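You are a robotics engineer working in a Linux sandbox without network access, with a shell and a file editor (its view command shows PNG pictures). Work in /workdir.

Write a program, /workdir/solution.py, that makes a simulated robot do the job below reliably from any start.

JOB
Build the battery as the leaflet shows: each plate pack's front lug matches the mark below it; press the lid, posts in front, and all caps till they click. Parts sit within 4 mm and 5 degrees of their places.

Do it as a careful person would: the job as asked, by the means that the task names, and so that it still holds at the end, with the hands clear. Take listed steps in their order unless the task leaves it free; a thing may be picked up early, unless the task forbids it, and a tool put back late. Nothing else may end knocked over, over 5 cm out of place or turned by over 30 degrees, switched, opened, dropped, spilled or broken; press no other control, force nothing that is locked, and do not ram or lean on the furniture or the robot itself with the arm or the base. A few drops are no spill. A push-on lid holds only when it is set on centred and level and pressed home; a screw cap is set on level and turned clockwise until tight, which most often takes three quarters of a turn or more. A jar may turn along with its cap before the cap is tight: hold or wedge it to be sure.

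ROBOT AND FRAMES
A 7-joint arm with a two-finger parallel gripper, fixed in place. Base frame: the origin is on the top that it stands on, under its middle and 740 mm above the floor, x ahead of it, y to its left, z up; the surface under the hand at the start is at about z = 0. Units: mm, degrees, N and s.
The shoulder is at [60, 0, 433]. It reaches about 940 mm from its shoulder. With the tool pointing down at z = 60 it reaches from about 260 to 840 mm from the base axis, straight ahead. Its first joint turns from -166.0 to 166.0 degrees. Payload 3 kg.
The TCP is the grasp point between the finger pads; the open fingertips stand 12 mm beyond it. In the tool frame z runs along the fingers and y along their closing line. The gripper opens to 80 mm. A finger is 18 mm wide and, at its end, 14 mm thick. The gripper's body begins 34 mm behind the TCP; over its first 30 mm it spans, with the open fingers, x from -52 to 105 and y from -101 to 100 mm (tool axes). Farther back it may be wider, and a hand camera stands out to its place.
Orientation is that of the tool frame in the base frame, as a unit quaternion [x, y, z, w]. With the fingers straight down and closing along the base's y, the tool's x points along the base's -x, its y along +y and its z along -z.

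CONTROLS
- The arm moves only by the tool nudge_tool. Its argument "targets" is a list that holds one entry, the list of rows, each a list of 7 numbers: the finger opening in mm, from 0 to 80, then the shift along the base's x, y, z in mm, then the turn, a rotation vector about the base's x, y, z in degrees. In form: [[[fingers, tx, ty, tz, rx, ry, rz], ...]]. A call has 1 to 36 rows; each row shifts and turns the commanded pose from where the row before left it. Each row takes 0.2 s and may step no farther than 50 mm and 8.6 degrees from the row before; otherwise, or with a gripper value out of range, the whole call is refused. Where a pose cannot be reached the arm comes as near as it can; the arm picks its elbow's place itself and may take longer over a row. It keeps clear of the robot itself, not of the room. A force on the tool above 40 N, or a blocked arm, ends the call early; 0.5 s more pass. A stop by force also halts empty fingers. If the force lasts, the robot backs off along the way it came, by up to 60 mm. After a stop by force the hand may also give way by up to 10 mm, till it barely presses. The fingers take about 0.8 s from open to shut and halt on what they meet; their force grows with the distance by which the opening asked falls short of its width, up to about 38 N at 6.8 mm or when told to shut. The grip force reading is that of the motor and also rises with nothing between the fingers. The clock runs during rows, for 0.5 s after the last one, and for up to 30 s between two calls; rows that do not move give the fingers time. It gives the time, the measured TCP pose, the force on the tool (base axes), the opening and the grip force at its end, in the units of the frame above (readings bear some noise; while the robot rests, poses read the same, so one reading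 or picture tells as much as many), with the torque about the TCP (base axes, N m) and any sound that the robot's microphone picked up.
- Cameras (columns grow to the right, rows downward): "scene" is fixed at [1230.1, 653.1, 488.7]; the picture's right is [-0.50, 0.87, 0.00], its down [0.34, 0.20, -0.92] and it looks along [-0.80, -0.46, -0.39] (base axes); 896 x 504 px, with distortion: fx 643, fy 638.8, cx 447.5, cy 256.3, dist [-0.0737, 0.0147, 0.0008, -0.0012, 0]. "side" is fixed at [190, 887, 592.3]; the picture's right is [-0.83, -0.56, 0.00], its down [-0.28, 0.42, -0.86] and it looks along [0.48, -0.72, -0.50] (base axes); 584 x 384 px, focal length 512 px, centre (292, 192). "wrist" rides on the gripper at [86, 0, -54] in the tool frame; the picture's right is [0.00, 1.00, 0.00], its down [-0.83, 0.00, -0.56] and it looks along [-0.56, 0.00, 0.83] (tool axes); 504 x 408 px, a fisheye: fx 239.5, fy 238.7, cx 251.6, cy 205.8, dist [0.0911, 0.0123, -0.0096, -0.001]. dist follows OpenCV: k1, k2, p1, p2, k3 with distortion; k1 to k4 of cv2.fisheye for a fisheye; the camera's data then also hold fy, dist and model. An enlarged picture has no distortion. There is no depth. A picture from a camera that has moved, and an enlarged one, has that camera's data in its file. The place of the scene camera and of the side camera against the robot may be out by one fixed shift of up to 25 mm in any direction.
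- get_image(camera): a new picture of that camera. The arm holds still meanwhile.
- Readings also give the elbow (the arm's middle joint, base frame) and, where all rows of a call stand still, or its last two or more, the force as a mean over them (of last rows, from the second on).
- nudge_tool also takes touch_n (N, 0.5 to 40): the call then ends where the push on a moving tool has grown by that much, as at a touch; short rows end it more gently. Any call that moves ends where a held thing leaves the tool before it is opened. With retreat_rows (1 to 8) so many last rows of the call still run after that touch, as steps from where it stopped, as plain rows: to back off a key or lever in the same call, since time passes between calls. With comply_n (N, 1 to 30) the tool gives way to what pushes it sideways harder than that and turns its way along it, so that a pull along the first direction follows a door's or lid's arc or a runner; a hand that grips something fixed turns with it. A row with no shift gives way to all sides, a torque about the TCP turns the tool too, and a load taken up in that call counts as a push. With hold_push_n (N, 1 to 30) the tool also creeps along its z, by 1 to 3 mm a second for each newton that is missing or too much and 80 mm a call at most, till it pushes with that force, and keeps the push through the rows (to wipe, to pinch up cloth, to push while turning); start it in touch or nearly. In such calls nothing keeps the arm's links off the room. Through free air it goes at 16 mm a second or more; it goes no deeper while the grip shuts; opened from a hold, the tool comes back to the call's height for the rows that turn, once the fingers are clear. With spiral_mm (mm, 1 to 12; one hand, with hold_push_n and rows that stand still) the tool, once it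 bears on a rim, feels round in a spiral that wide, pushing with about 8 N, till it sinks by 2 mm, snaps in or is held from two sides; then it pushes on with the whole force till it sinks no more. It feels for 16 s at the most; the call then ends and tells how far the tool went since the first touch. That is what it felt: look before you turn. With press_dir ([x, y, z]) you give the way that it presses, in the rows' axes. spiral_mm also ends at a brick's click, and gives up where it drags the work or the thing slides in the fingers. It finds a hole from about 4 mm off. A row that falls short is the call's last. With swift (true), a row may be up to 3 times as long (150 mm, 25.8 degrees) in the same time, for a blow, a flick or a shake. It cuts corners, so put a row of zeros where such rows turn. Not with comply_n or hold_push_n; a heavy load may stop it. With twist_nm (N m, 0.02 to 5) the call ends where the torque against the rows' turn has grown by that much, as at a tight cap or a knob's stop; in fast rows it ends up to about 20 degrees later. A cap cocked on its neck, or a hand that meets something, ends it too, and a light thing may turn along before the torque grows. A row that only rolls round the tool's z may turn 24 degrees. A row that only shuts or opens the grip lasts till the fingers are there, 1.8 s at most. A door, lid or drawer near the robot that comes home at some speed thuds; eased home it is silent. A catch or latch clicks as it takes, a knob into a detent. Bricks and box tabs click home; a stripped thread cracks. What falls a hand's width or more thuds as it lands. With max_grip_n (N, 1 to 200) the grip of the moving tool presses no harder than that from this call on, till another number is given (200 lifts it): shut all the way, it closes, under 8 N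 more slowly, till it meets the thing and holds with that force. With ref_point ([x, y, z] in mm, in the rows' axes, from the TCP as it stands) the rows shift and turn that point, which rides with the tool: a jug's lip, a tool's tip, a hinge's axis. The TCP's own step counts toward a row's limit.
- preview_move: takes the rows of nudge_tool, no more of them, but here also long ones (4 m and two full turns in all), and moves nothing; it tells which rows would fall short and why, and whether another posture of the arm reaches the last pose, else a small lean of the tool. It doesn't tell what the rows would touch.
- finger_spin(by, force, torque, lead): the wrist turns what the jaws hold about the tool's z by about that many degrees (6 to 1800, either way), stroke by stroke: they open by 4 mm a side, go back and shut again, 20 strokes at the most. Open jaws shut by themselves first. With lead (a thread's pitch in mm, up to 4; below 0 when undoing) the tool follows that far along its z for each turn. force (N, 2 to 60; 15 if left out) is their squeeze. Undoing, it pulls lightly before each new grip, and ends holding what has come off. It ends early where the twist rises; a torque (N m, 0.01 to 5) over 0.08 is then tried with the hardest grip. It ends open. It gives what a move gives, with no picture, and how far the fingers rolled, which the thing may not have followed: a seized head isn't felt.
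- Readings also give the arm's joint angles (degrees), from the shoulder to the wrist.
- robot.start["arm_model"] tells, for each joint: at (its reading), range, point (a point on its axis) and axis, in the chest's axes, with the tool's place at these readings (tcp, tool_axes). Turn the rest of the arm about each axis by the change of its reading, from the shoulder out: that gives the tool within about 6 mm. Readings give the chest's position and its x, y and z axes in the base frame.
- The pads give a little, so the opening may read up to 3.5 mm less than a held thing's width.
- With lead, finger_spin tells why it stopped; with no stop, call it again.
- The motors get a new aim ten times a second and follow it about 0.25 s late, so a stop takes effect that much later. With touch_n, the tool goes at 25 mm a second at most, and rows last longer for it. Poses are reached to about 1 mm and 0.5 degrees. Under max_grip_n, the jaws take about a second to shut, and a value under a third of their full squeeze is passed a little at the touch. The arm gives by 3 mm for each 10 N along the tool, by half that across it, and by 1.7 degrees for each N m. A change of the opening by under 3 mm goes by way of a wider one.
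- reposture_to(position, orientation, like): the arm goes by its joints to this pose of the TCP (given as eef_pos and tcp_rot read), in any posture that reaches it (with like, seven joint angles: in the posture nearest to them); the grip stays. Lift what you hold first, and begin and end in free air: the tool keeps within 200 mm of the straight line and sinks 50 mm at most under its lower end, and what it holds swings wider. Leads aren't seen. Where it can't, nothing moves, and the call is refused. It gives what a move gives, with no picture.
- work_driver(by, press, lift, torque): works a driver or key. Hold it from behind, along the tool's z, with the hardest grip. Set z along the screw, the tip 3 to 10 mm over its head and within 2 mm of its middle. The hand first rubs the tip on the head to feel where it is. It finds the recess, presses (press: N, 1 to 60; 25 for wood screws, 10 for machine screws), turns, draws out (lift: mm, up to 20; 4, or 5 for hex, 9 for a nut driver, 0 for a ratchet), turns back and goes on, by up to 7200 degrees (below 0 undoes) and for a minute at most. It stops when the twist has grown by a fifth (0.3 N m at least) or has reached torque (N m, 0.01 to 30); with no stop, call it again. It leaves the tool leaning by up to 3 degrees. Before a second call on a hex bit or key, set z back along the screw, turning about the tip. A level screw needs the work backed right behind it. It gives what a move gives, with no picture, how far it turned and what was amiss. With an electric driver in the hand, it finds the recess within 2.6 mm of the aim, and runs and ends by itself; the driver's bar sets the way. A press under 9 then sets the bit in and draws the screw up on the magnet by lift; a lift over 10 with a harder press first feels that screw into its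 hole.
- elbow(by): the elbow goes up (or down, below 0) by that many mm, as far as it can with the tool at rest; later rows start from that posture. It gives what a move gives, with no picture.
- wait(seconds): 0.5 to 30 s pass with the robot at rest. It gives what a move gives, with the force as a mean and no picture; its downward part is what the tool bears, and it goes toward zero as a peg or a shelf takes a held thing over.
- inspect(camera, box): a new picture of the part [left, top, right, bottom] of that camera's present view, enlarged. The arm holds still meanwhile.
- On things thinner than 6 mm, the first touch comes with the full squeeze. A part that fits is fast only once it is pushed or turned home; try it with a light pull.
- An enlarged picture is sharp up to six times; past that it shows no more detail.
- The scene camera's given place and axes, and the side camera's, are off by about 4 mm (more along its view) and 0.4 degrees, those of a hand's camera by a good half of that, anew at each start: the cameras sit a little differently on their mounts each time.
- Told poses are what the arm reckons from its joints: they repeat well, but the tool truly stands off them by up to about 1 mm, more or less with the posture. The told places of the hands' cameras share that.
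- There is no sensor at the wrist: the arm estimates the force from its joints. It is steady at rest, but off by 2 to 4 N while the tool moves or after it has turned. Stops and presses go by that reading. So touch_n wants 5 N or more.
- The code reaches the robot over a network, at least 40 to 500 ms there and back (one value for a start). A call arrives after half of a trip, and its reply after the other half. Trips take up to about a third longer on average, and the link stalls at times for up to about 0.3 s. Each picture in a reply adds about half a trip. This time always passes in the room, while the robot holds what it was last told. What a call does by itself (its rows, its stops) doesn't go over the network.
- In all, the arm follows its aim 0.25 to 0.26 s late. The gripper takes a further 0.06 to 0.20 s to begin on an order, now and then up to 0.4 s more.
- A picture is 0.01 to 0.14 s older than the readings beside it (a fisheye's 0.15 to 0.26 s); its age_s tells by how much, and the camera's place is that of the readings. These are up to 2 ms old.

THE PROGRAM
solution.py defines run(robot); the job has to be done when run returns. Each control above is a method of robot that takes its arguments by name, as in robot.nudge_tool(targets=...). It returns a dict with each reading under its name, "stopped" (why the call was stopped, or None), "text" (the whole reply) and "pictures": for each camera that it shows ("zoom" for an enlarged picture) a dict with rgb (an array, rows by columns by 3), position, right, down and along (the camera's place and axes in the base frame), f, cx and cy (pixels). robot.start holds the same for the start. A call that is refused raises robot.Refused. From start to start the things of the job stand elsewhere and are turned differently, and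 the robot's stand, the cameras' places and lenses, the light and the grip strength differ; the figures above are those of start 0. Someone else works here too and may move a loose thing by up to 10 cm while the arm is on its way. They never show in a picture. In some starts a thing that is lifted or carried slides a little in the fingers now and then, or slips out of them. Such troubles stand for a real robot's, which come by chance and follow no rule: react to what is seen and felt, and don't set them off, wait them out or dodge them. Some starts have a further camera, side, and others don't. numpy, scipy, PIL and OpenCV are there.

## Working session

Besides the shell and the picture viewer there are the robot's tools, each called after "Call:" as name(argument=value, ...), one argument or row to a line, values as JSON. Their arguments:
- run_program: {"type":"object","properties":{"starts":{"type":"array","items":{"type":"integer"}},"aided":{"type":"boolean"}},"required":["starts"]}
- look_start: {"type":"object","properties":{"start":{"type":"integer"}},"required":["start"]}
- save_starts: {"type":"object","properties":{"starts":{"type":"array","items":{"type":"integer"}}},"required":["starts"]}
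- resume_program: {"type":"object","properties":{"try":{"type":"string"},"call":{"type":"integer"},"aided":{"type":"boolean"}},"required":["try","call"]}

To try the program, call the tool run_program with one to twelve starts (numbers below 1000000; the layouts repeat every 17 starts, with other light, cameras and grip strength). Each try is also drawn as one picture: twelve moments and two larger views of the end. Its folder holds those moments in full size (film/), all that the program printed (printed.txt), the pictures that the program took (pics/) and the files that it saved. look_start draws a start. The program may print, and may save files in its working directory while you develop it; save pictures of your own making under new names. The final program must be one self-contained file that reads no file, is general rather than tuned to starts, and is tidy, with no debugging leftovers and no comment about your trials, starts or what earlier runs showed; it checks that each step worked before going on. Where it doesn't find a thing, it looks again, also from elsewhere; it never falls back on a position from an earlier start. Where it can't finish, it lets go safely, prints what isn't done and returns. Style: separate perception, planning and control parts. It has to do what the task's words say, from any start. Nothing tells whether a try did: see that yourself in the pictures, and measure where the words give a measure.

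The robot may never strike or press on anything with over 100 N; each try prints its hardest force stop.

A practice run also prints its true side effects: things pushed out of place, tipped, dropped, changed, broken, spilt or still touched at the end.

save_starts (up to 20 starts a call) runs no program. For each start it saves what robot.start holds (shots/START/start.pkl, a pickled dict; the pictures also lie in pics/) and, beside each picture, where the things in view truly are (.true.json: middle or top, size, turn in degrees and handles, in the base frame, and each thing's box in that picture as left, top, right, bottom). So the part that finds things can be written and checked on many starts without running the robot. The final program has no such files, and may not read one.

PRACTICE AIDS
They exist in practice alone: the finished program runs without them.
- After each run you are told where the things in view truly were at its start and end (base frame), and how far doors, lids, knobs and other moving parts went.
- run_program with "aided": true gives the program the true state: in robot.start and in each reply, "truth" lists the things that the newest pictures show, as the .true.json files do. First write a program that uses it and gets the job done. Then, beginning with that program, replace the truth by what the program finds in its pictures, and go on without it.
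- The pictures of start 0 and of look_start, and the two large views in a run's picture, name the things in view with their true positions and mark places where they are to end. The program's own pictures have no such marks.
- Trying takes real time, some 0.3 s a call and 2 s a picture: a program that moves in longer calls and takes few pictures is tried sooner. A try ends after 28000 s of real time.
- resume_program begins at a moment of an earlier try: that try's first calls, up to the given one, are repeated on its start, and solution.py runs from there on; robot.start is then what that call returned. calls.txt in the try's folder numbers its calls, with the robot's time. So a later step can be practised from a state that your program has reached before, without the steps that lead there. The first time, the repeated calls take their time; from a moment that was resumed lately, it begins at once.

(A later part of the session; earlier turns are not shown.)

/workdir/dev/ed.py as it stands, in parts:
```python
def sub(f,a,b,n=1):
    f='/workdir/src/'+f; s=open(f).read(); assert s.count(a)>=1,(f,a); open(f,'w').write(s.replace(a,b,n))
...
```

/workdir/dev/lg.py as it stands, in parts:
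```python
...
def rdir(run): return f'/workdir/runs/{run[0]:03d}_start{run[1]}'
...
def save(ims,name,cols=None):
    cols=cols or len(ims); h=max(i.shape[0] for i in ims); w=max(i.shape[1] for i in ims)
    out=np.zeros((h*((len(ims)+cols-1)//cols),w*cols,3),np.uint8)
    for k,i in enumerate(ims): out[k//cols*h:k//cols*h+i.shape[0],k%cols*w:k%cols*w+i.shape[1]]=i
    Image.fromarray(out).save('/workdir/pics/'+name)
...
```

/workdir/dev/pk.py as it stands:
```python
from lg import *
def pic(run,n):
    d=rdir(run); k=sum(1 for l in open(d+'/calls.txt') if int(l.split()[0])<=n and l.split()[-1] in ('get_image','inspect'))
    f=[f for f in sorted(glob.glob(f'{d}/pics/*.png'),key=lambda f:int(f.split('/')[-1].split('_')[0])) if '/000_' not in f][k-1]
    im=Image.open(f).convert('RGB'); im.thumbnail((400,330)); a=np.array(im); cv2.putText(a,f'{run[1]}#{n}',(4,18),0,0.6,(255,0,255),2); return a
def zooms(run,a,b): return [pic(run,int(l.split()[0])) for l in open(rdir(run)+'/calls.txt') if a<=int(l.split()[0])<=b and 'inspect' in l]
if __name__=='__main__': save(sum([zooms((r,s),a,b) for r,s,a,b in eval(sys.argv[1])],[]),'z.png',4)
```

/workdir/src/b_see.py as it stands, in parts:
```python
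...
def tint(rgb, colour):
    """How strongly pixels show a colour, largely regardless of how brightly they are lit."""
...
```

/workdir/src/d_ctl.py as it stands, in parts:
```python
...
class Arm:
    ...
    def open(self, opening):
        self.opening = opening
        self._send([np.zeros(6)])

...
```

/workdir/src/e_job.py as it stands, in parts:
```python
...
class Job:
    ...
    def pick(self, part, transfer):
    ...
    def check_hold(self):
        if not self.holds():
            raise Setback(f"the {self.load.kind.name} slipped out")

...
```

```bash
cd /workdir && cp dev/solution_035.py solution.py; cat runs/03[67]_start67/printed.txt | grep -v -E "chest|elbow|joint|tcp_rot|moment"
```

```text
time: 200.5
eef_pos: [646.6, 314.5, 229.2]
ft_force: [0.5, 0.3, -2.0]
finger_gap: 0.0
grasp_force: 26.2
stopped in row 7: the held thing left the tool; the commanded pose is now the measured one
time: 357.0
eef_pos: [534.9, 245.5, 170.7]
ft_force: [-0.5, 2.0, -5.1]
finger_gap: 27.8
grasp_force: 33.7
```

Call:
run_program(
  starts=[73,74,75,76,77,78,79,80,81,82],
)

```text
start 73: the program ran to its end; ended at 504 s after 321 calls; force stops 0; side effects: none; picture: runs/038_start73/film.png
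truly, at the start (base frame, mm): plate pack middle [835.0, 105.0, 57.0], turned 180.0 degrees; plate pack middle [785.0, 105.0, 57.0], turned 180.0 degrees; plate pack middle [735.0, 105.0, 57.0], turned 180.0 degrees; plate pack middle [385.0, 105.0, 57.0], turned 0.0 degrees; plate pack middle [335.0, 105.0, 57.0], turned 0.0 degrees; plate pack middle [285.0, 105.0, 57.0], turned 0.0 degrees; battery lid middle [774.0, 270.0, 22.0], turned 80.0 degrees; vent cap middle [335.0, 260.0, 21.0], turned 180.0 degrees; vent cap middle [295.0, 260.0, 21.0], turned 180.0 degrees; vent cap middle [255.0, 260.0, 21.0], turned 180.0 degrees; vent cap middle [335.0, 220.0, 21.0], turned 180.0 degrees; vent cap middle [295.0, 220.0, 21.0], turned 180.0 degrees; vent cap middle [255.0, 220.0, 21.0], turned 180.0 degrees; plus post cap middle [489.0, 324.0, 10.0], turned -137.0 degrees
truly, at the end (base frame, mm): plate pack middle [622.0, 205.0, 62.0], turned -180.0 degrees; plate pack middle [573.0, 205.0, 62.0], turned -180.0 degrees; plate pack middle [524.0, 205.0, 62.0], turned 180.0 degrees; plate pack middle [500.0, 206.0, 62.0], turned 0.0 degrees; plate pack middle [548.0, 205.0, 62.0], turned 0.0 degrees; plate pack middle [597.0, 206.0, 62.0], turned 0.0 degrees; battery lid middle [561.0, 205.0, 111.0], turned -180.0 degrees; vent cap middle [524.0, 205.0, 136.0], turned 165.0 degrees; vent cap middle [573.0, 205.0, 136.0], turned 165.0 degrees; vent cap middle [622.0, 205.0, 136.0], turned 151.0 degrees; vent cap middle [499.0, 205.0, 136.0], turned 165.0 degrees; vent cap middle [548.0, 205.0, 136.0], turned 173.0 degrees; vent cap middle [597.0, 205.0, 136.0], turned 165.0 degrees; plus post cap middle [619.0, 238.0, 129.0], turned 28.0 degrees; battery case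 middle [560.0, 205.0, 52.0], turned -180.0 degrees; leaflet middle [580.0, -98.0, 133.0], turned -175.0 degrees

start 74: the program ran to its end; ended at 646 s after 327 calls; force stops 0; side effects: none; picture: runs/038_start74/film.png
truly, at the start (base frame, mm): plate pack middle [835.0, 105.0, 57.0], turned 180.0 degrees; plate pack middle [785.0, 105.0, 57.0], turned 180.0 degrees; plate pack middle [735.0, 105.0, 57.0], turned 180.0 degrees; plate pack middle [385.0, 105.0, 57.0], turned 0.0 degrees; plate pack middle [335.0, 105.0, 57.0], turned 0.0 degrees; plate pack middle [285.0, 105.0, 57.0], turned 0.0 degrees; battery lid middle [797.0, 338.0, 22.0], turned 38.0 degrees; vent cap middle [335.0, 260.0, 21.0], turned 180.0 degrees; vent cap middle [295.0, 260.0, 21.0], turned 180.0 degrees; vent cap middle [255.0, 260.0, 21.0], turned 180.0 degrees; vent cap middle [335.0, 220.0, 21.0], turned 180.0 degrees; vent cap middle [295.0, 220.0, 21.0], turned 180.0 degrees; vent cap middle [255.0, 220.0, 21.0], turned 180.0 degrees; plus post cap middle [464.0, 340.0, 10.0], turned 168.0 degrees; battery case middle [560.0, 205.0, 52.0], turned 180.0 degrees
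truly, at the end (base frame, mm): plate pack middle [621.0, 205.0, 62.0], turned 180.0 degrees; plate pack middle [573.0, 205.0, 62.0], turned 180.0 degrees; plate pack middle [524.0, 206.0, 62.0], turned 180.0 degrees; plate pack middle [500.0, 205.0, 62.0], turned 0.0 degrees; plate pack middle [549.0, 205.0, 62.0], turned 0.0 degrees; plate pack middle [597.0, 205.0, 62.0], turned 0.0 degrees; battery lid middle [561.0, 206.0, 111.0], turned 180.0 degrees; vent cap middle [524.0, 206.0, 136.0], turned 165.0 degrees; vent cap middle [573.0, 206.0, 136.0], turned 165.0 degrees; vent cap middle [622.0, 206.0, 136.0], turned 150.0 degrees; vent cap middle [500.0, 206.0, 136.0], turned 165.0 degrees; vent cap middle [549.0, 206.0, 136.0], turned 165.0 degrees; vent cap middle [598.0, 206.0, 136.0], turned 165.0 degrees; plus post cap middle [619.0, 239.0, 129.0], turned -176.0 degrees; battery case middle [560.0, 205.0, 52.0], turned 180.0 degrees; leaflet middle [613.0, -153.0, 133.0], turned 178.0 degrees

start 75: the program ran to its end; ended at 658 s after 360 calls; force stops 0; side effects: none; picture: runs/038_start75/film.png
truly, at the start (base frame, mm): plate pack middle [630.0, -481.0, 57.0], turned 135.0 degrees; plate pack middle [594.0, -445.0, 57.0], turned 135.0 degrees; plate pack middle [559.0, -410.0, 57.0], turned 135.0 degrees; plate pack middle [311.0, -163.0, 57.0], turned -45.0 degrees; plate pack middle [276.0, -127.0, 57.0], turned -45.0 degrees; plate pack middle [240.0, -92.0, 57.0], turned -45.0 degrees; battery lid middle [837.0, -302.0, 22.0], turned -59.0 degrees; vent cap middle [385.0, -18.0, 21.0], turned 135.0 degrees; vent cap middle [357.0, 11.0, 21.0], turned 135.0 degrees; vent cap middle [329.0, 39.0, 21.0], turned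 135.0 degrees; vent cap middle [357.0, -46.0, 21.0], turned 135.0 degrees; vent cap middle [329.0, -18.0, 21.0], turned 135.0 degrees; vent cap middle [301.0, 11.0, 21.0], turned 135.0 degrees; plus post cap middle [523.0, -110.0, 10.0], turned 145.0 degrees; battery case middle [506.0, -215.0, 52.0], turned 135.0 degrees
truly, at the end (base frame, mm): plate pack middle [550.0, -259.0, 62.0], turned 135.0 degrees; plate pack middle [515.0, -224.0, 62.0], turned 135.0 degrees; plate pack middle [480.0, -189.0, 62.0], turned 135.0 degrees; plate pack middle [463.0, -172.0, 62.0], turned -45.0 degrees; plate pack middle [497.0, -207.0, 62.0], turned -45.0 degrees; plate pack middle [532.0, -241.0, 62.0], turned -45.0 degrees; battery lid middle [506.0, -216.0, 112.0], turned 135.0 degrees; vent cap middle [480.0, -190.0, 136.0], turned 120.0 degrees; vent cap middle [515.0, -224.0, 136.0], turned 120.0 degrees; vent cap middle [550.0, -259.0, 136.0], turned 105.0 degrees; vent cap middle [463.0, -172.0, 136.0], turned 135.0 degrees; vent cap middle [498.0, -207.0, 136.0], turned 120.0 degrees; vent cap middle [533.0, -241.0, 136.0], turned 120.0 degrees; plus post cap middle [571.0, -233.0, 129.0], turned -21.0 degrees; battery case middle [506.0, -215.0, 52.0], turned 135.0 degrees; leaflet middle [384.0, -487.0, 133.0], turned 133.0 degrees

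start 76: the program ran to its end; ended at 504 s after 323 calls; force stops 0; side effects: none; picture: runs/038_start76/film.png
truly, at the start (base frame, mm): plate pack middle [835.0, 105.0, 57.0], turned 180.0 degrees; plate pack middle [785.0, 105.0, 57.0], turned 180.0 degrees; plate pack middle [735.0, 105.0, 57.0], turned 180.0 degrees; plate pack middle [385.0, 105.0, 57.0], turned 0.0 degrees; plate pack middle [335.0, 105.0, 57.0], turned 0.0 degrees; plate pack middle [285.0, 105.0, 57.0], turned 0.0 degrees; battery lid middle [762.0, 355.0, 22.0], turned 116.0 degrees; vent cap middle [335.0, 260.0, 21.0], turned 180.0 degrees; vent cap middle [295.0, 260.0, 21.0], turned 180.0 degrees; vent cap middle [255.0, 260.0, 21.0], turned 180.0 degrees; vent cap middle [335.0, 220.0, 21.0], turned 180.0 degrees; vent cap middle [295.0, 220.0, 21.0], turned 180.0 degrees; vent cap middle [255.0, 220.0, 21.0], turned 180.0 degrees; plus post cap middle [426.0, 213.0, 10.0], turned 30.0 degrees; battery case middle [560.0, 205.0, 52.0], turned 180.0 degrees; leaflet middle [540.0, -146.0, 133.0], turned -177.0 degrees
truly, at the end (base frame, mm): plate pack middle [622.0, 205.0, 62.0], turned 180.0 degrees; plate pack middle [573.0, 205.0, 62.0], turned -180.0 degrees; plate pack middle [524.0, 205.0, 62.0], turned 180.0 degrees; plate pack middle [500.0, 205.0, 62.0], turned 0.0 degrees; plate pack middle [548.0, 206.0, 62.0], turned 0.0 degrees; plate pack middle [597.0, 206.0, 62.0], turned 0.0 degrees; battery lid middle [561.0, 206.0, 111.0], turned 180.0 degrees; vent cap middle [524.0, 206.0, 136.0], turned 165.0 degrees; vent cap middle [573.0, 206.0, 136.0], turned 165.0 degrees; vent cap middle [622.0, 206.0, 136.0], turned 150.0 degrees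; vent cap middle [500.0, 206.0, 136.0], turned 165.0 degrees; vent cap middle [549.0, 206.0, 136.0], turned 164.0 degrees; vent cap middle [598.0, 206.0, 136.0], turned 165.0 degrees; plus post cap middle [619.0, 239.0, 129.0], turned 119.0 degrees; battery case middle [560.0, 205.0, 52.0], turned -180.0 degrees; leaflet middle [540.0, -146.0, 133.0], turned -177.0 degrees

start 77: the program ran to its end; ended at 578 s after 352 calls; force stops 0; side effects: none; picture: runs/038_start77/film.png
truly, at the start (base frame, mm): plate pack middle [835.0, 105.0, 57.0], turned 180.0 degrees; plate pack middle [785.0, 105.0, 57.0], turned 180.0 degrees; plate pack middle [735.0, 105.0, 57.0], turned 180.0 degrees; plate pack middle [385.0, 105.0, 57.0], turned 0.0 degrees; plate pack middle [335.0, 105.0, 57.0], turned 0.0 degrees; plate pack middle [285.0, 105.0, 57.0], turned 0.0 degrees; battery lid middle [810.0, 343.0, 22.0], turned -27.0 degrees; vent cap middle [335.0, 260.0, 21.0], turned 180.0 degrees; vent cap middle [295.0, 260.0, 21.0], turned 180.0 degrees; vent cap middle [255.0, 260.0, 21.0], turned 180.0 degrees; vent cap middle [335.0, 220.0, 21.0], turned 180.0 degrees; vent cap middle [295.0, 220.0, 21.0], turned 180.0 degrees; vent cap middle [255.0, 220.0, 21.0], turned 180.0 degrees; plus post cap middle [404.0, 312.0, 10.0], turned 151.0 degrees; battery case middle [560.0, 205.0, 52.0], turned 180.0 degrees; leaflet middle [497.0, -84.0, 133.0], turned -178.0 degrees
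truly, at the end (base frame, mm): plate pack middle [622.0, 205.0, 62.0], turned 180.0 degrees; plate pack middle [572.0, 205.0, 62.0], turned 180.0 degrees; plate pack middle [524.0, 205.0, 62.0], turned 180.0 degrees; plate pack middle [499.0, 205.0, 62.0], turned 0.0 degrees; plate pack middle [548.0, 205.0, 62.0], turned 0.0 degrees; plate pack middle [597.0, 205.0, 62.0], turned 0.0 degrees; battery lid middle [561.0, 205.0, 111.0], turned 180.0 degrees; vent cap middle [524.0, 205.0, 136.0], turned 149.0 degrees; vent cap middle [573.0, 205.0, 136.0], turned 165.0 degrees; vent cap middle [622.0, 205.0, 136.0], turned 151.0 degrees; vent cap middle [499.0, 205.0, 136.0], turned 165.0 degrees; vent cap middle [548.0, 205.0, 136.0], turned 165.0 degrees; vent cap middle [597.0, 205.0, 136.0], turned 174.0 degrees; plus post cap middle [619.0, 238.0, 129.0], turned -119.0 degrees; battery case middle [560.0, 205.0, 52.0], turned 180.0 degrees; leaflet middle [497.0, -84.0, 133.0], turned -178.0 degrees

start 78: the program ran to its end; ended at 513 s after 314 calls; force stops 0; side effects: none; picture: runs/038_start78/film.png
truly, at the start (base frame, mm): plate pack middle [5.0, -785.0, 57.0], turned 90.0 degrees; plate pack middle [5.0, -735.0, 57.0], turned 90.0 degrees; plate pack middle [5.0, -685.0, 57.0], turned 90.0 degrees; plate pack middle [5.0, -335.0, 57.0], turned -90.0 degrees; plate pack middle [5.0, -285.0, 57.0], turned -90.0 degrees; plate pack middle [5.0, -235.0, 57.0], turned -90.0 degrees; battery lid middle [153.0, -803.0, 22.0], turned 11.0 degrees; vent cap middle [160.0, -285.0, 21.0], turned 90.0 degrees; vent cap middle [160.0, -245.0, 21.0], turned 90.0 degrees; vent cap middle [160.0, -205.0, 21.0], turned 90.0 degrees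; vent cap middle [120.0, -285.0, 21.0], turned 90.0 degrees; vent cap middle [120.0, -245.0, 21.0], turned 90.0 degrees; vent cap middle [120.0, -205.0, 21.0], turned 90.0 degrees; plus post cap middle [241.0, -529.0, 10.0], turned 86.0 degrees; battery case middle [105.0, -510.0, 52.0], turned 90.0 degrees; leaflet middle [-211.0, -631.0, 133.0], turned 82.0 degrees
truly, at the end (base frame, mm): plate pack middle [105.0, -572.0, 62.0], turned 90.0 degrees; plate pack middle [106.0, -523.0, 62.0], turned 91.0 degrees; plate pack middle [105.0, -474.0, 62.0], turned 91.0 degrees; plate pack middle [105.0, -449.0, 62.0], turned -90.0 degrees; plate pack middle [105.0, -499.0, 62.0], turned -90.0 degrees; plate pack middle [106.0, -547.0, 62.0], turned -90.0 degrees; battery lid middle [106.0, -511.0, 111.0], turned 90.0 degrees; vent cap middle [106.0, -474.0, 136.0], turned 75.0 degrees; vent cap middle [106.0, -523.0, 136.0], turned 60.0 degrees; vent cap middle [106.0, -572.0, 136.0], turned 30.0 degrees; vent cap middle [106.0, -450.0, 136.0], turned 76.0 degrees; vent cap middle [106.0, -499.0, 136.0], turned 60.0 degrees; vent cap middle [106.0, -548.0, 136.0], turned 59.0 degrees; plus post cap middle [139.0, -569.0, 129.0], turned -94.0 degrees; battery case middle [105.0, -510.0, 52.0], turned 90.0 degrees; leaflet middle [-211.0, -631.0, 133.0], turned 82.0 degrees

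start 79: the program ran to its end; ended at 581 s after 319 calls; force stops 0; side effects: none; picture: runs/038_start79/film.png
truly, at the start (base frame, mm): plate pack middle [105.0, -785.0, 57.0], turned 90.0 degrees; plate pack middle [105.0, -735.0, 57.0], turned 90.0 degrees; plate pack middle [105.0, -685.0, 57.0], turned 90.0 degrees; plate pack middle [105.0, -335.0, 57.0], turned -90.0 degrees; plate pack middle [105.0, -285.0, 57.0], turned -90.0 degrees; plate pack middle [105.0, -235.0, 57.0], turned -90.0 degrees; battery lid middle [274.0, -716.0, 22.0], turned 90.0 degrees; vent cap middle [260.0, -285.0, 21.0], turned 90.0 degrees; vent cap middle [260.0, -245.0, 21.0], turned 90.0 degrees; vent cap middle [260.0, -205.0, 21.0], turned 90.0 degrees; vent cap middle [220.0, -285.0, 21.0], turned 90.0 degrees; vent cap middle [220.0, -245.0, 21.0], turned 90.0 degrees; vent cap middle [220.0, -205.0, 21.0], turned 90.0 degrees; plus post cap middle [330.0, -458.0, 10.0], turned -21.0 degrees; leaflet middle [-99.0, -557.0, 133.0], turned 80.0 degrees; battery case middle [205.0, -510.0, 52.0], turned 90.0 degrees
truly, at the end (base frame, mm): plate pack middle [205.0, -571.0, 62.0], turned 90.0 degrees; plate pack middle [206.0, -522.0, 62.0], turned 90.0 degrees; plate pack middle [206.0, -474.0, 62.0], turned 90.0 degrees; plate pack middle [205.0, -450.0, 62.0], turned -90.0 degrees; plate pack middle [205.0, -498.0, 62.0], turned -90.0 degrees; plate pack middle [205.0, -547.0, 62.0], turned -90.0 degrees; battery lid middle [205.0, -511.0, 111.0], turned 90.0 degrees; vent cap middle [205.0, -474.0, 136.0], turned 89.0 degrees; vent cap middle [205.0, -523.0, 136.0], turned 75.0 degrees; vent cap middle [205.0, -572.0, 136.0],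 turned 45.0 degrees; vent cap middle [205.0, -450.0, 136.0], turned 90.0 degrees; vent cap middle [205.0, -499.0, 136.0], turned 90.0 degrees; vent cap middle [205.0, -548.0, 136.0], turned 60.0 degrees; plus post cap middle [238.0, -569.0, 129.0], turned 144.0 degrees; battery case middle [205.0, -511.0, 52.0], turned 90.0 degrees; leaflet middle [-99.0, -557.0, 133.0], turned 80.0 degrees

start 80: the program ran to its end; ended at 549 s after 322 calls; force stops 0; side effects: none; picture: runs/038_start80/film.png
truly, at the start (base frame, mm): plate pack middle [835.0, 105.0, 57.0], turned 180.0 degrees; plate pack middle [785.0, 105.0, 57.0], turned 180.0 degrees; plate pack middle [735.0, 105.0, 57.0], turned 180.0 degrees; plate pack middle [385.0, 105.0, 57.0], turned 0.0 degrees; plate pack middle [335.0, 105.0, 57.0], turned 0.0 degrees; plate pack middle [285.0, 105.0, 57.0], turned 0.0 degrees; battery lid middle [763.0, 325.0, 22.0], turned 85.0 degrees; vent cap middle [335.0, 260.0, 21.0], turned 180.0 degrees; vent cap middle [295.0, 260.0, 21.0], turned 180.0 degrees; vent cap middle [255.0, 260.0, 21.0], turned 180.0 degrees; vent cap middle [335.0, 220.0, 21.0], turned 180.0 degrees; vent cap middle [295.0, 220.0, 21.0], turned 180.0 degrees; vent cap middle [255.0, 220.0, 21.0], turned 180.0 degrees; plus post cap middle [508.0, 307.0, 10.0], turned -115.0 degrees; battery case middle [560.0, 205.0, 52.0], turned 180.0 degrees
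truly, at the end (base frame, mm): plate pack middle [621.0, 205.0, 62.0], turned -180.0 degrees; plate pack middle [572.0, 205.0, 62.0], turned -180.0 degrees; plate pack middle [524.0, 205.0, 62.0], turned -180.0 degrees; plate pack middle [499.0, 204.0, 62.0], turned 0.0 degrees; plate pack middle [548.0, 205.0, 62.0], turned 0.0 degrees; plate pack middle [597.0, 205.0, 62.0], turned 0.0 degrees; battery lid middle [561.0, 205.0, 112.0], turned 180.0 degrees; vent cap middle [524.0, 205.0, 136.0], turned 165.0 degrees; vent cap middle [573.0, 205.0, 136.0], turned 165.0 degrees; vent cap middle [622.0, 205.0, 136.0], turned 150.0 degrees; vent cap middle [499.0, 205.0, 136.0], turned 165.0 degrees; vent cap middle [548.0, 205.0, 136.0], turned 165.0 degrees; vent cap middle [597.0, 205.0, 136.0], turned 165.0 degrees; plus post cap middle [619.0, 238.0, 129.0], turned 35.0 degrees; battery case middle [560.0, 205.0, 52.0], turned -180.0 degrees; leaflet middle [650.0, -150.0, 133.0], turned 178.0 degrees

start 81: the program ran to its end; ended at 617 s after 323 calls; force stops 0; side effects: none; picture: runs/038_start81/film.png
truly, at the start (base frame, mm): plate pack middle [799.0, 382.0, 57.0], turned -135.0 degrees; plate pack middle [764.0, 346.0, 57.0], turned -135.0 degrees; plate pack middle [728.0, 311.0, 57.0], turned -135.0 degrees; plate pack middle [481.0, 64.0, 57.0], turned 45.0 degrees; plate pack middle [445.0, 28.0, 57.0], turned 45.0 degrees; plate pack middle [410.0, -7.0, 57.0], turned 45.0 degrees; battery lid middle [686.0, 564.0, 22.0], turned -127.0 degrees; vent cap middle [336.0, 138.0, 21.0], turned -135.0 degrees; vent cap middle [308.0, 110.0, 21.0], turned -135.0 degrees; vent cap middle [279.0, 81.0, 21.0], turned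 -135.0 degrees; vent cap middle [364.0, 110.0, 21.0], turned -135.0 degrees; vent cap middle [336.0, 81.0, 21.0], turned -135.0 degrees; vent cap middle [308.0, 53.0, 21.0], turned -135.0 degrees; plus post cap middle [413.0, 377.0, 10.0], turned 179.0 degrees; leaflet middle [729.0, -33.0, 133.0], turned -133.0 degrees; battery case middle [534.0, 258.0, 52.0], turned -135.0 degrees
truly, at the end (base frame, mm): plate pack middle [578.0, 301.0, 62.0], turned -135.0 degrees; plate pack middle [543.0, 266.0, 62.0], turned -135.0 degrees; plate pack middle [509.0, 232.0, 62.0], turned -135.0 degrees; plate pack middle [492.0, 215.0, 62.0], turned 45.0 degrees; plate pack middle [526.0, 249.0, 62.0], turned 45.0 degrees; plate pack middle [560.0, 284.0, 62.0], turned 45.0 degrees; battery lid middle [534.0, 258.0, 111.0], turned -135.0 degrees; vent cap middle [509.0, 232.0, 136.0], turned -150.0 degrees; vent cap middle [543.0, 267.0, 136.0], turned -150.0 degrees; vent cap middle [578.0, 302.0, 136.0], turned -134.0 degrees; vent cap middle [491.0, 215.0, 136.0], turned -134.0 degrees; vent cap middle [526.0, 250.0, 136.0], turned -134.0 degrees; vent cap middle [560.0, 284.0, 136.0], turned -134.0 degrees; plus post cap middle [552.0, 323.0, 129.0], turned 89.0 degrees; battery case middle [534.0, 258.0, 52.0], turned -135.0 degrees; leaflet middle [729.0, -33.0, 133.0], turned -133.0 degrees

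start 82: the program ran to its end; ended at 534 s after 316 calls; force stops 0; side effects: none; picture: runs/038_start82/film.png
truly, at the start (base frame, mm): plate pack middle [835.0, 105.0, 57.0], turned 180.0 degrees; plate pack middle [785.0, 105.0, 57.0], turned 180.0 degrees; plate pack middle [735.0, 105.0, 57.0], turned 180.0 degrees; plate pack middle [385.0, 105.0, 57.0], turned 0.0 degrees; plate pack middle [335.0, 105.0, 57.0], turned 0.0 degrees; plate pack middle [285.0, 105.0, 57.0], turned 0.0 degrees; battery lid middle [847.0, 286.0, 22.0], turned 43.0 degrees; vent cap middle [335.0, 260.0, 21.0], turned 180.0 degrees; vent cap middle [295.0, 260.0, 21.0], turned 180.0 degrees; vent cap middle [255.0, 260.0, 21.0], turned 180.0 degrees; vent cap middle [335.0, 220.0, 21.0], turned 180.0 degrees; vent cap middle [295.0, 220.0, 21.0], turned 180.0 degrees; vent cap middle [255.0, 220.0, 21.0], turned 180.0 degrees; plus post cap middle [421.0, 182.0, 10.0], turned 158.0 degrees; battery case middle [560.0, 205.0, 52.0], turned 180.0 degrees; leaflet middle [608.0, -120.0, 133.0], turned 174.0 degrees
truly, at the end (base frame, mm): plate pack middle [621.0, 206.0, 62.0], turned 180.0 degrees; plate pack middle [573.0, 206.0, 62.0], turned 180.0 degrees; plate pack middle [524.0, 205.0, 62.0], turned 180.0 degrees; plate pack middle [500.0, 206.0, 62.0], turned 0.0 degrees; plate pack middle [548.0, 205.0, 62.0], turned 0.0 degrees; plate pack middle [598.0, 205.0, 62.0], turned 0.0 degrees; battery lid middle [561.0, 206.0, 111.0], turned -180.0 degrees; vent cap middle [524.0, 206.0, 136.0], turned 165.0 degrees; vent cap middle [573.0, 206.0, 136.0], turned 165.0 degrees; vent cap middle [622.0, 206.0, 136.0], turned 150.0 degrees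; vent cap middle [500.0, 206.0, 136.0], turned 165.0 degrees; vent cap middle [549.0, 206.0, 136.0], turned 165.0 degrees; vent cap middle [598.0, 206.0, 136.0], turned 165.0 degrees; plus post cap middle [619.0, 239.0, 129.0], turned -142.0 degrees; battery case middle [560.0, 205.0, 52.0], turned -180.0 degrees; leaflet middle [608.0, -120.0, 133.0], turned 174.0 degrees
```

```bash
cd /workdir && for d in runs/038_start*; do echo "$(basename $d): $(cat $d/printed.txt | wc -c) bytes; $(grep -c get_image $d/calls.txt) wide; $(grep -c inspect $d/calls.txt) zooms; $(grep -c preview $d/calls.txt) previews"; done; for s in 75 77; do grep -E "inspect|preview|get_im" runs/038_start$s/calls.txt | awk '{printf "%s%s ",$1,substr($4,1,1)}'; echo; done; cd dev; cat > t15.py <<'E'
from lg import *
ims=[]
for r,ss in ((35,range(63,73)),(38,range(73,83))):
    for s in ss:
        fs=sorted(glob.glob(f'{rdir((r,s))}/pics/*zoom*.png'),key=lambda f:int(f.split('/')[-1].split('_')[0]))
        A=[np.asarray(Image.open(f).convert('RGB')) for f in fs[1:4]]
        a=max(A,key=lambda a:(tint(a.astype(float),'red')>0.19)[a.shape[0]//2:].mean())
        a=cv2.resize(a,(300,170),interpolation=cv2.INTER_AREA); cv2.putText(a,str(s),(4,18),0,0.6,(255,0,255),2); ims.append(a)
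save(ims,'marks.png',5)
E
python3 t15.py
```

```text
038_start73: 0 bytes; 10 wide; 56 zooms; 14 previews
038_start74: 0 bytes; 10 wide; 59 zooms; 14 previews
038_start75: 0 bytes; 16 wide; 67 zooms; 16 previews
038_start76: 0 bytes; 10 wide; 56 zooms; 14 previews
038_start77: 0 bytes; 16 wide; 61 zooms; 15 previews
038_start78: 0 bytes; 10 wide; 56 zooms; 14 previews
038_start79: 0 bytes; 10 wide; 56 zooms; 14 previews
038_start80: 0 bytes; 10 wide; 56 zooms; 14 previews
038_start81: 0 bytes; 10 wide; 59 zooms; 14 previews
038_start82: 0 bytes; 10 wide; 56 zooms; 14 previews
1g 2g 3g 6g 7i 9i 11i 13i 15g 17g 19g 21g 23g 25g 26p 28i 30i 36i 43p 45i 47i 53i 60p 62i 64i 70i 79i 81i 82p 84i 86i 92i 99p 101i 103i 109i 116p 118i 120i 126i 136i 138i 139p 141i 143i 147g 149g 151g 153g 155g 157g 159i 161i 163i 164p 166i 168i 175i 184i 186i 188i 189p 192i 194i 201i 214i 216i 217p 219i 221i 227i 236p 238i 240i 246i 255p 257i 259i 265i 274p 276i 278i 284i 293p 295i 297i 303i 310p 312i 314i 320i 330i 333i 334p 336i 338i 345i 358i 360i 
1g 2g 3g 6g 7i 9i 11i 13i 15g 17g 20g 22g 24g 26g 27p 29i 31i 37i 44p 46i 48i 54i 61p 63i 65i 71i 81i 83i 84p 86i 88i 94i 102p 104i 106i 112i 120p 122i 124i 130i 140i 142i 143p 146i 148i 155i 165i 167i 168p 170i 172i 178i 187p 189i 191i 197i 207p 209i 211i 217i 227p 230i 232i 238i 248p 250i 252i 263g 265g 267g 269g 271g 273g 275i 277i 279i 280p 282i 284i 290i 300p 303i 305i 311i 324i 326i 327p 329i 331i 338i 350i 352i 
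```

View /workdir/pics/marks.png

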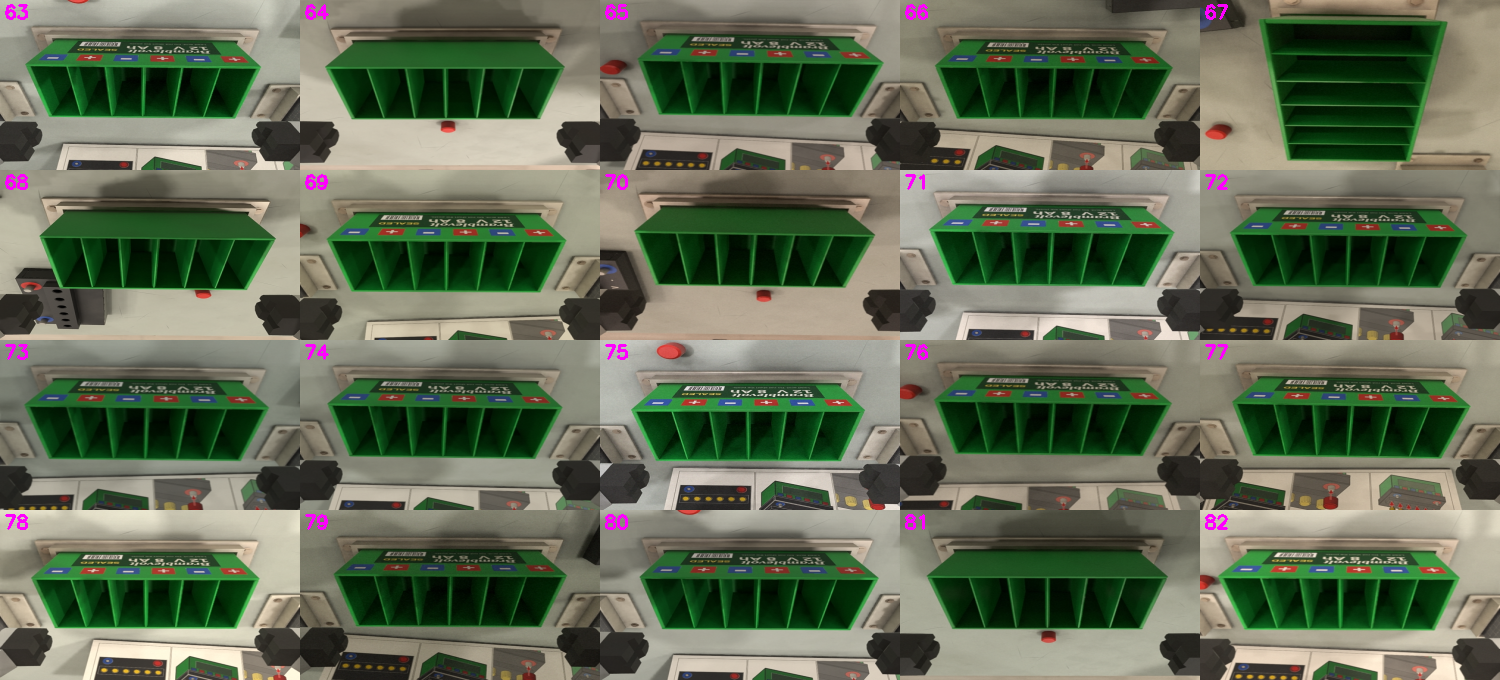

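```bash
cd /workdir/dev; sed -n '252,263p' ../runs/038_start77/calls.txt | awk '{printf "%s:%s:%s ",$1,$2,substr($4,1,3)}'; for s in 74 81; do echo; grep -E "inspect|preview" ../runs/038_start$s/calls.txt | head -9 | awk '{printf "%s%s ",$1,substr($4,1,1)}'; done; cat > t15.py <<'E'
from pk import *
ims=[]
for run in ((35,64),(35,67),(35,68),(35,70),(38,81)):
    ims.append(max(zooms(run,8,15),key=lambda a:(tint(a.astype(float),'blue')>0.12)[22:a.shape[0]//2,60:-60].mean()))
ims+=zooms((38,75),140,146)+zooms((38,75),159,159)+zooms((38,75),175,184)+zooms((38,77),252,280)
ims=[cv2.resize(a,None,fx=.72,fy=.72,interpolation=cv2.INTER_AREA) for a in ims]
save(ims,'z.png',5)
E
python3 t15.py; cd ..; cmp solution.py runs/038_start82/solution.py && echo same; grep -n -i -E "truth|pickle|open\(|print\(|start [0-9]|trial|debug" solution.py
```

```text
252:412.2:ins 253:413.8:nud 254:415.6:nud 255:416.8:nud 256:419.1:nud 257:423.7:nud 258:424.9:nud 259:426.1:nud 260:427.8:nud 261:430.2:nud 262:431.6:nud 263:431.7:get 
7i 9i 11i 13i 29i 32i 35i 36p 38i 
7i 9i 11i 13i 28i 31i 33i 34p 36i same
1507:    def open(self, opening):
1559:            self.arm.open(OPEN)
1701:                arm.open(shove.gap)
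1808:            arm.open(min(arm.gap + STROKE, OPEN))
1853:            arm.open(part.kind.pressed[1])
1947:            print("Not done: the lid or a cap came loose and did not click again.")
1949:        print(f"Not done, because {setback}.  Still to fit: {', '.join(job.missing())}.")
```

View /workdir/pics/z.png

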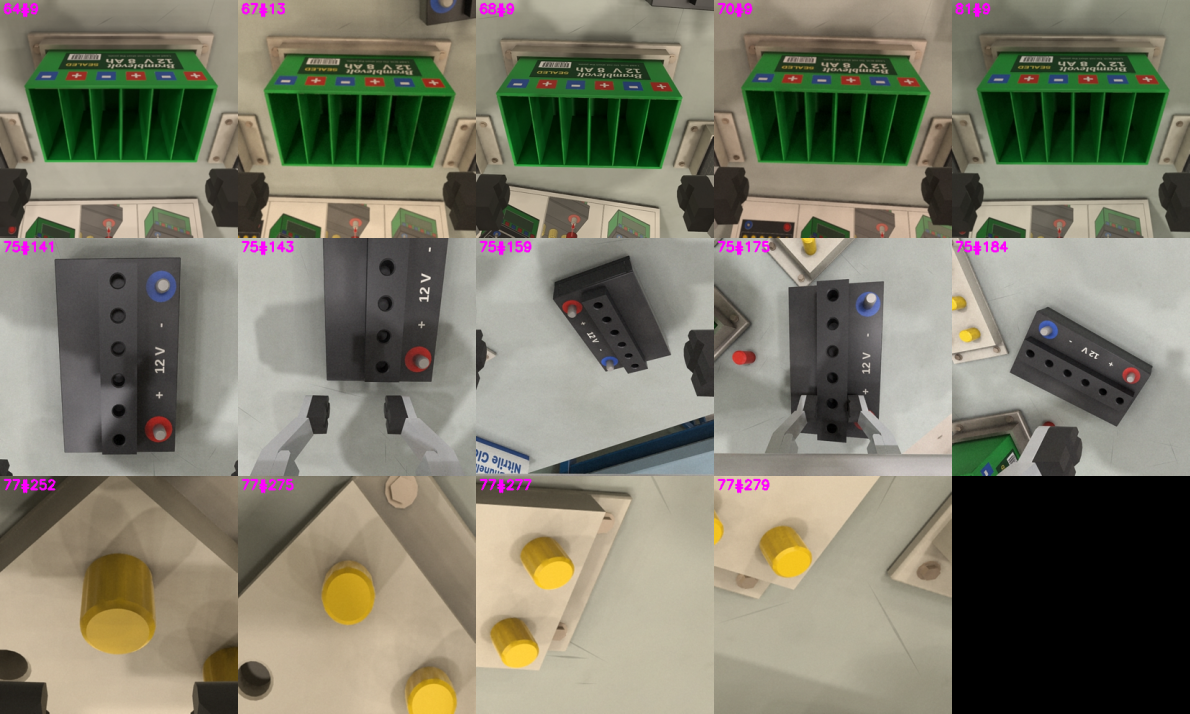

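```bash
cd /workdir/dev && python3 -c "
from ed import *
sub('e_job.py','''        self.planner.tried.pop()
        self.scene.loose.remove(part)
''','''        self.planner.tried.pop()
        self.scene.loose.remove(part)
        self.check_hold()
''')
sub('e_job.py','''    def pick(self, part, transfer):
''','''    def pick(self, part, transfer):
        \"\"\"Measures a part twice on the way down to it, grasps it and lifts it.\"\"\"
''')
" && cd .. && ./mk.sh final && diff solution.py dev/solution_035.py
```

```text
1737d1736
<         """Measures a part twice on the way down to it, grasps it and lifts it."""
1774d1772
<         self.check_hold()
```

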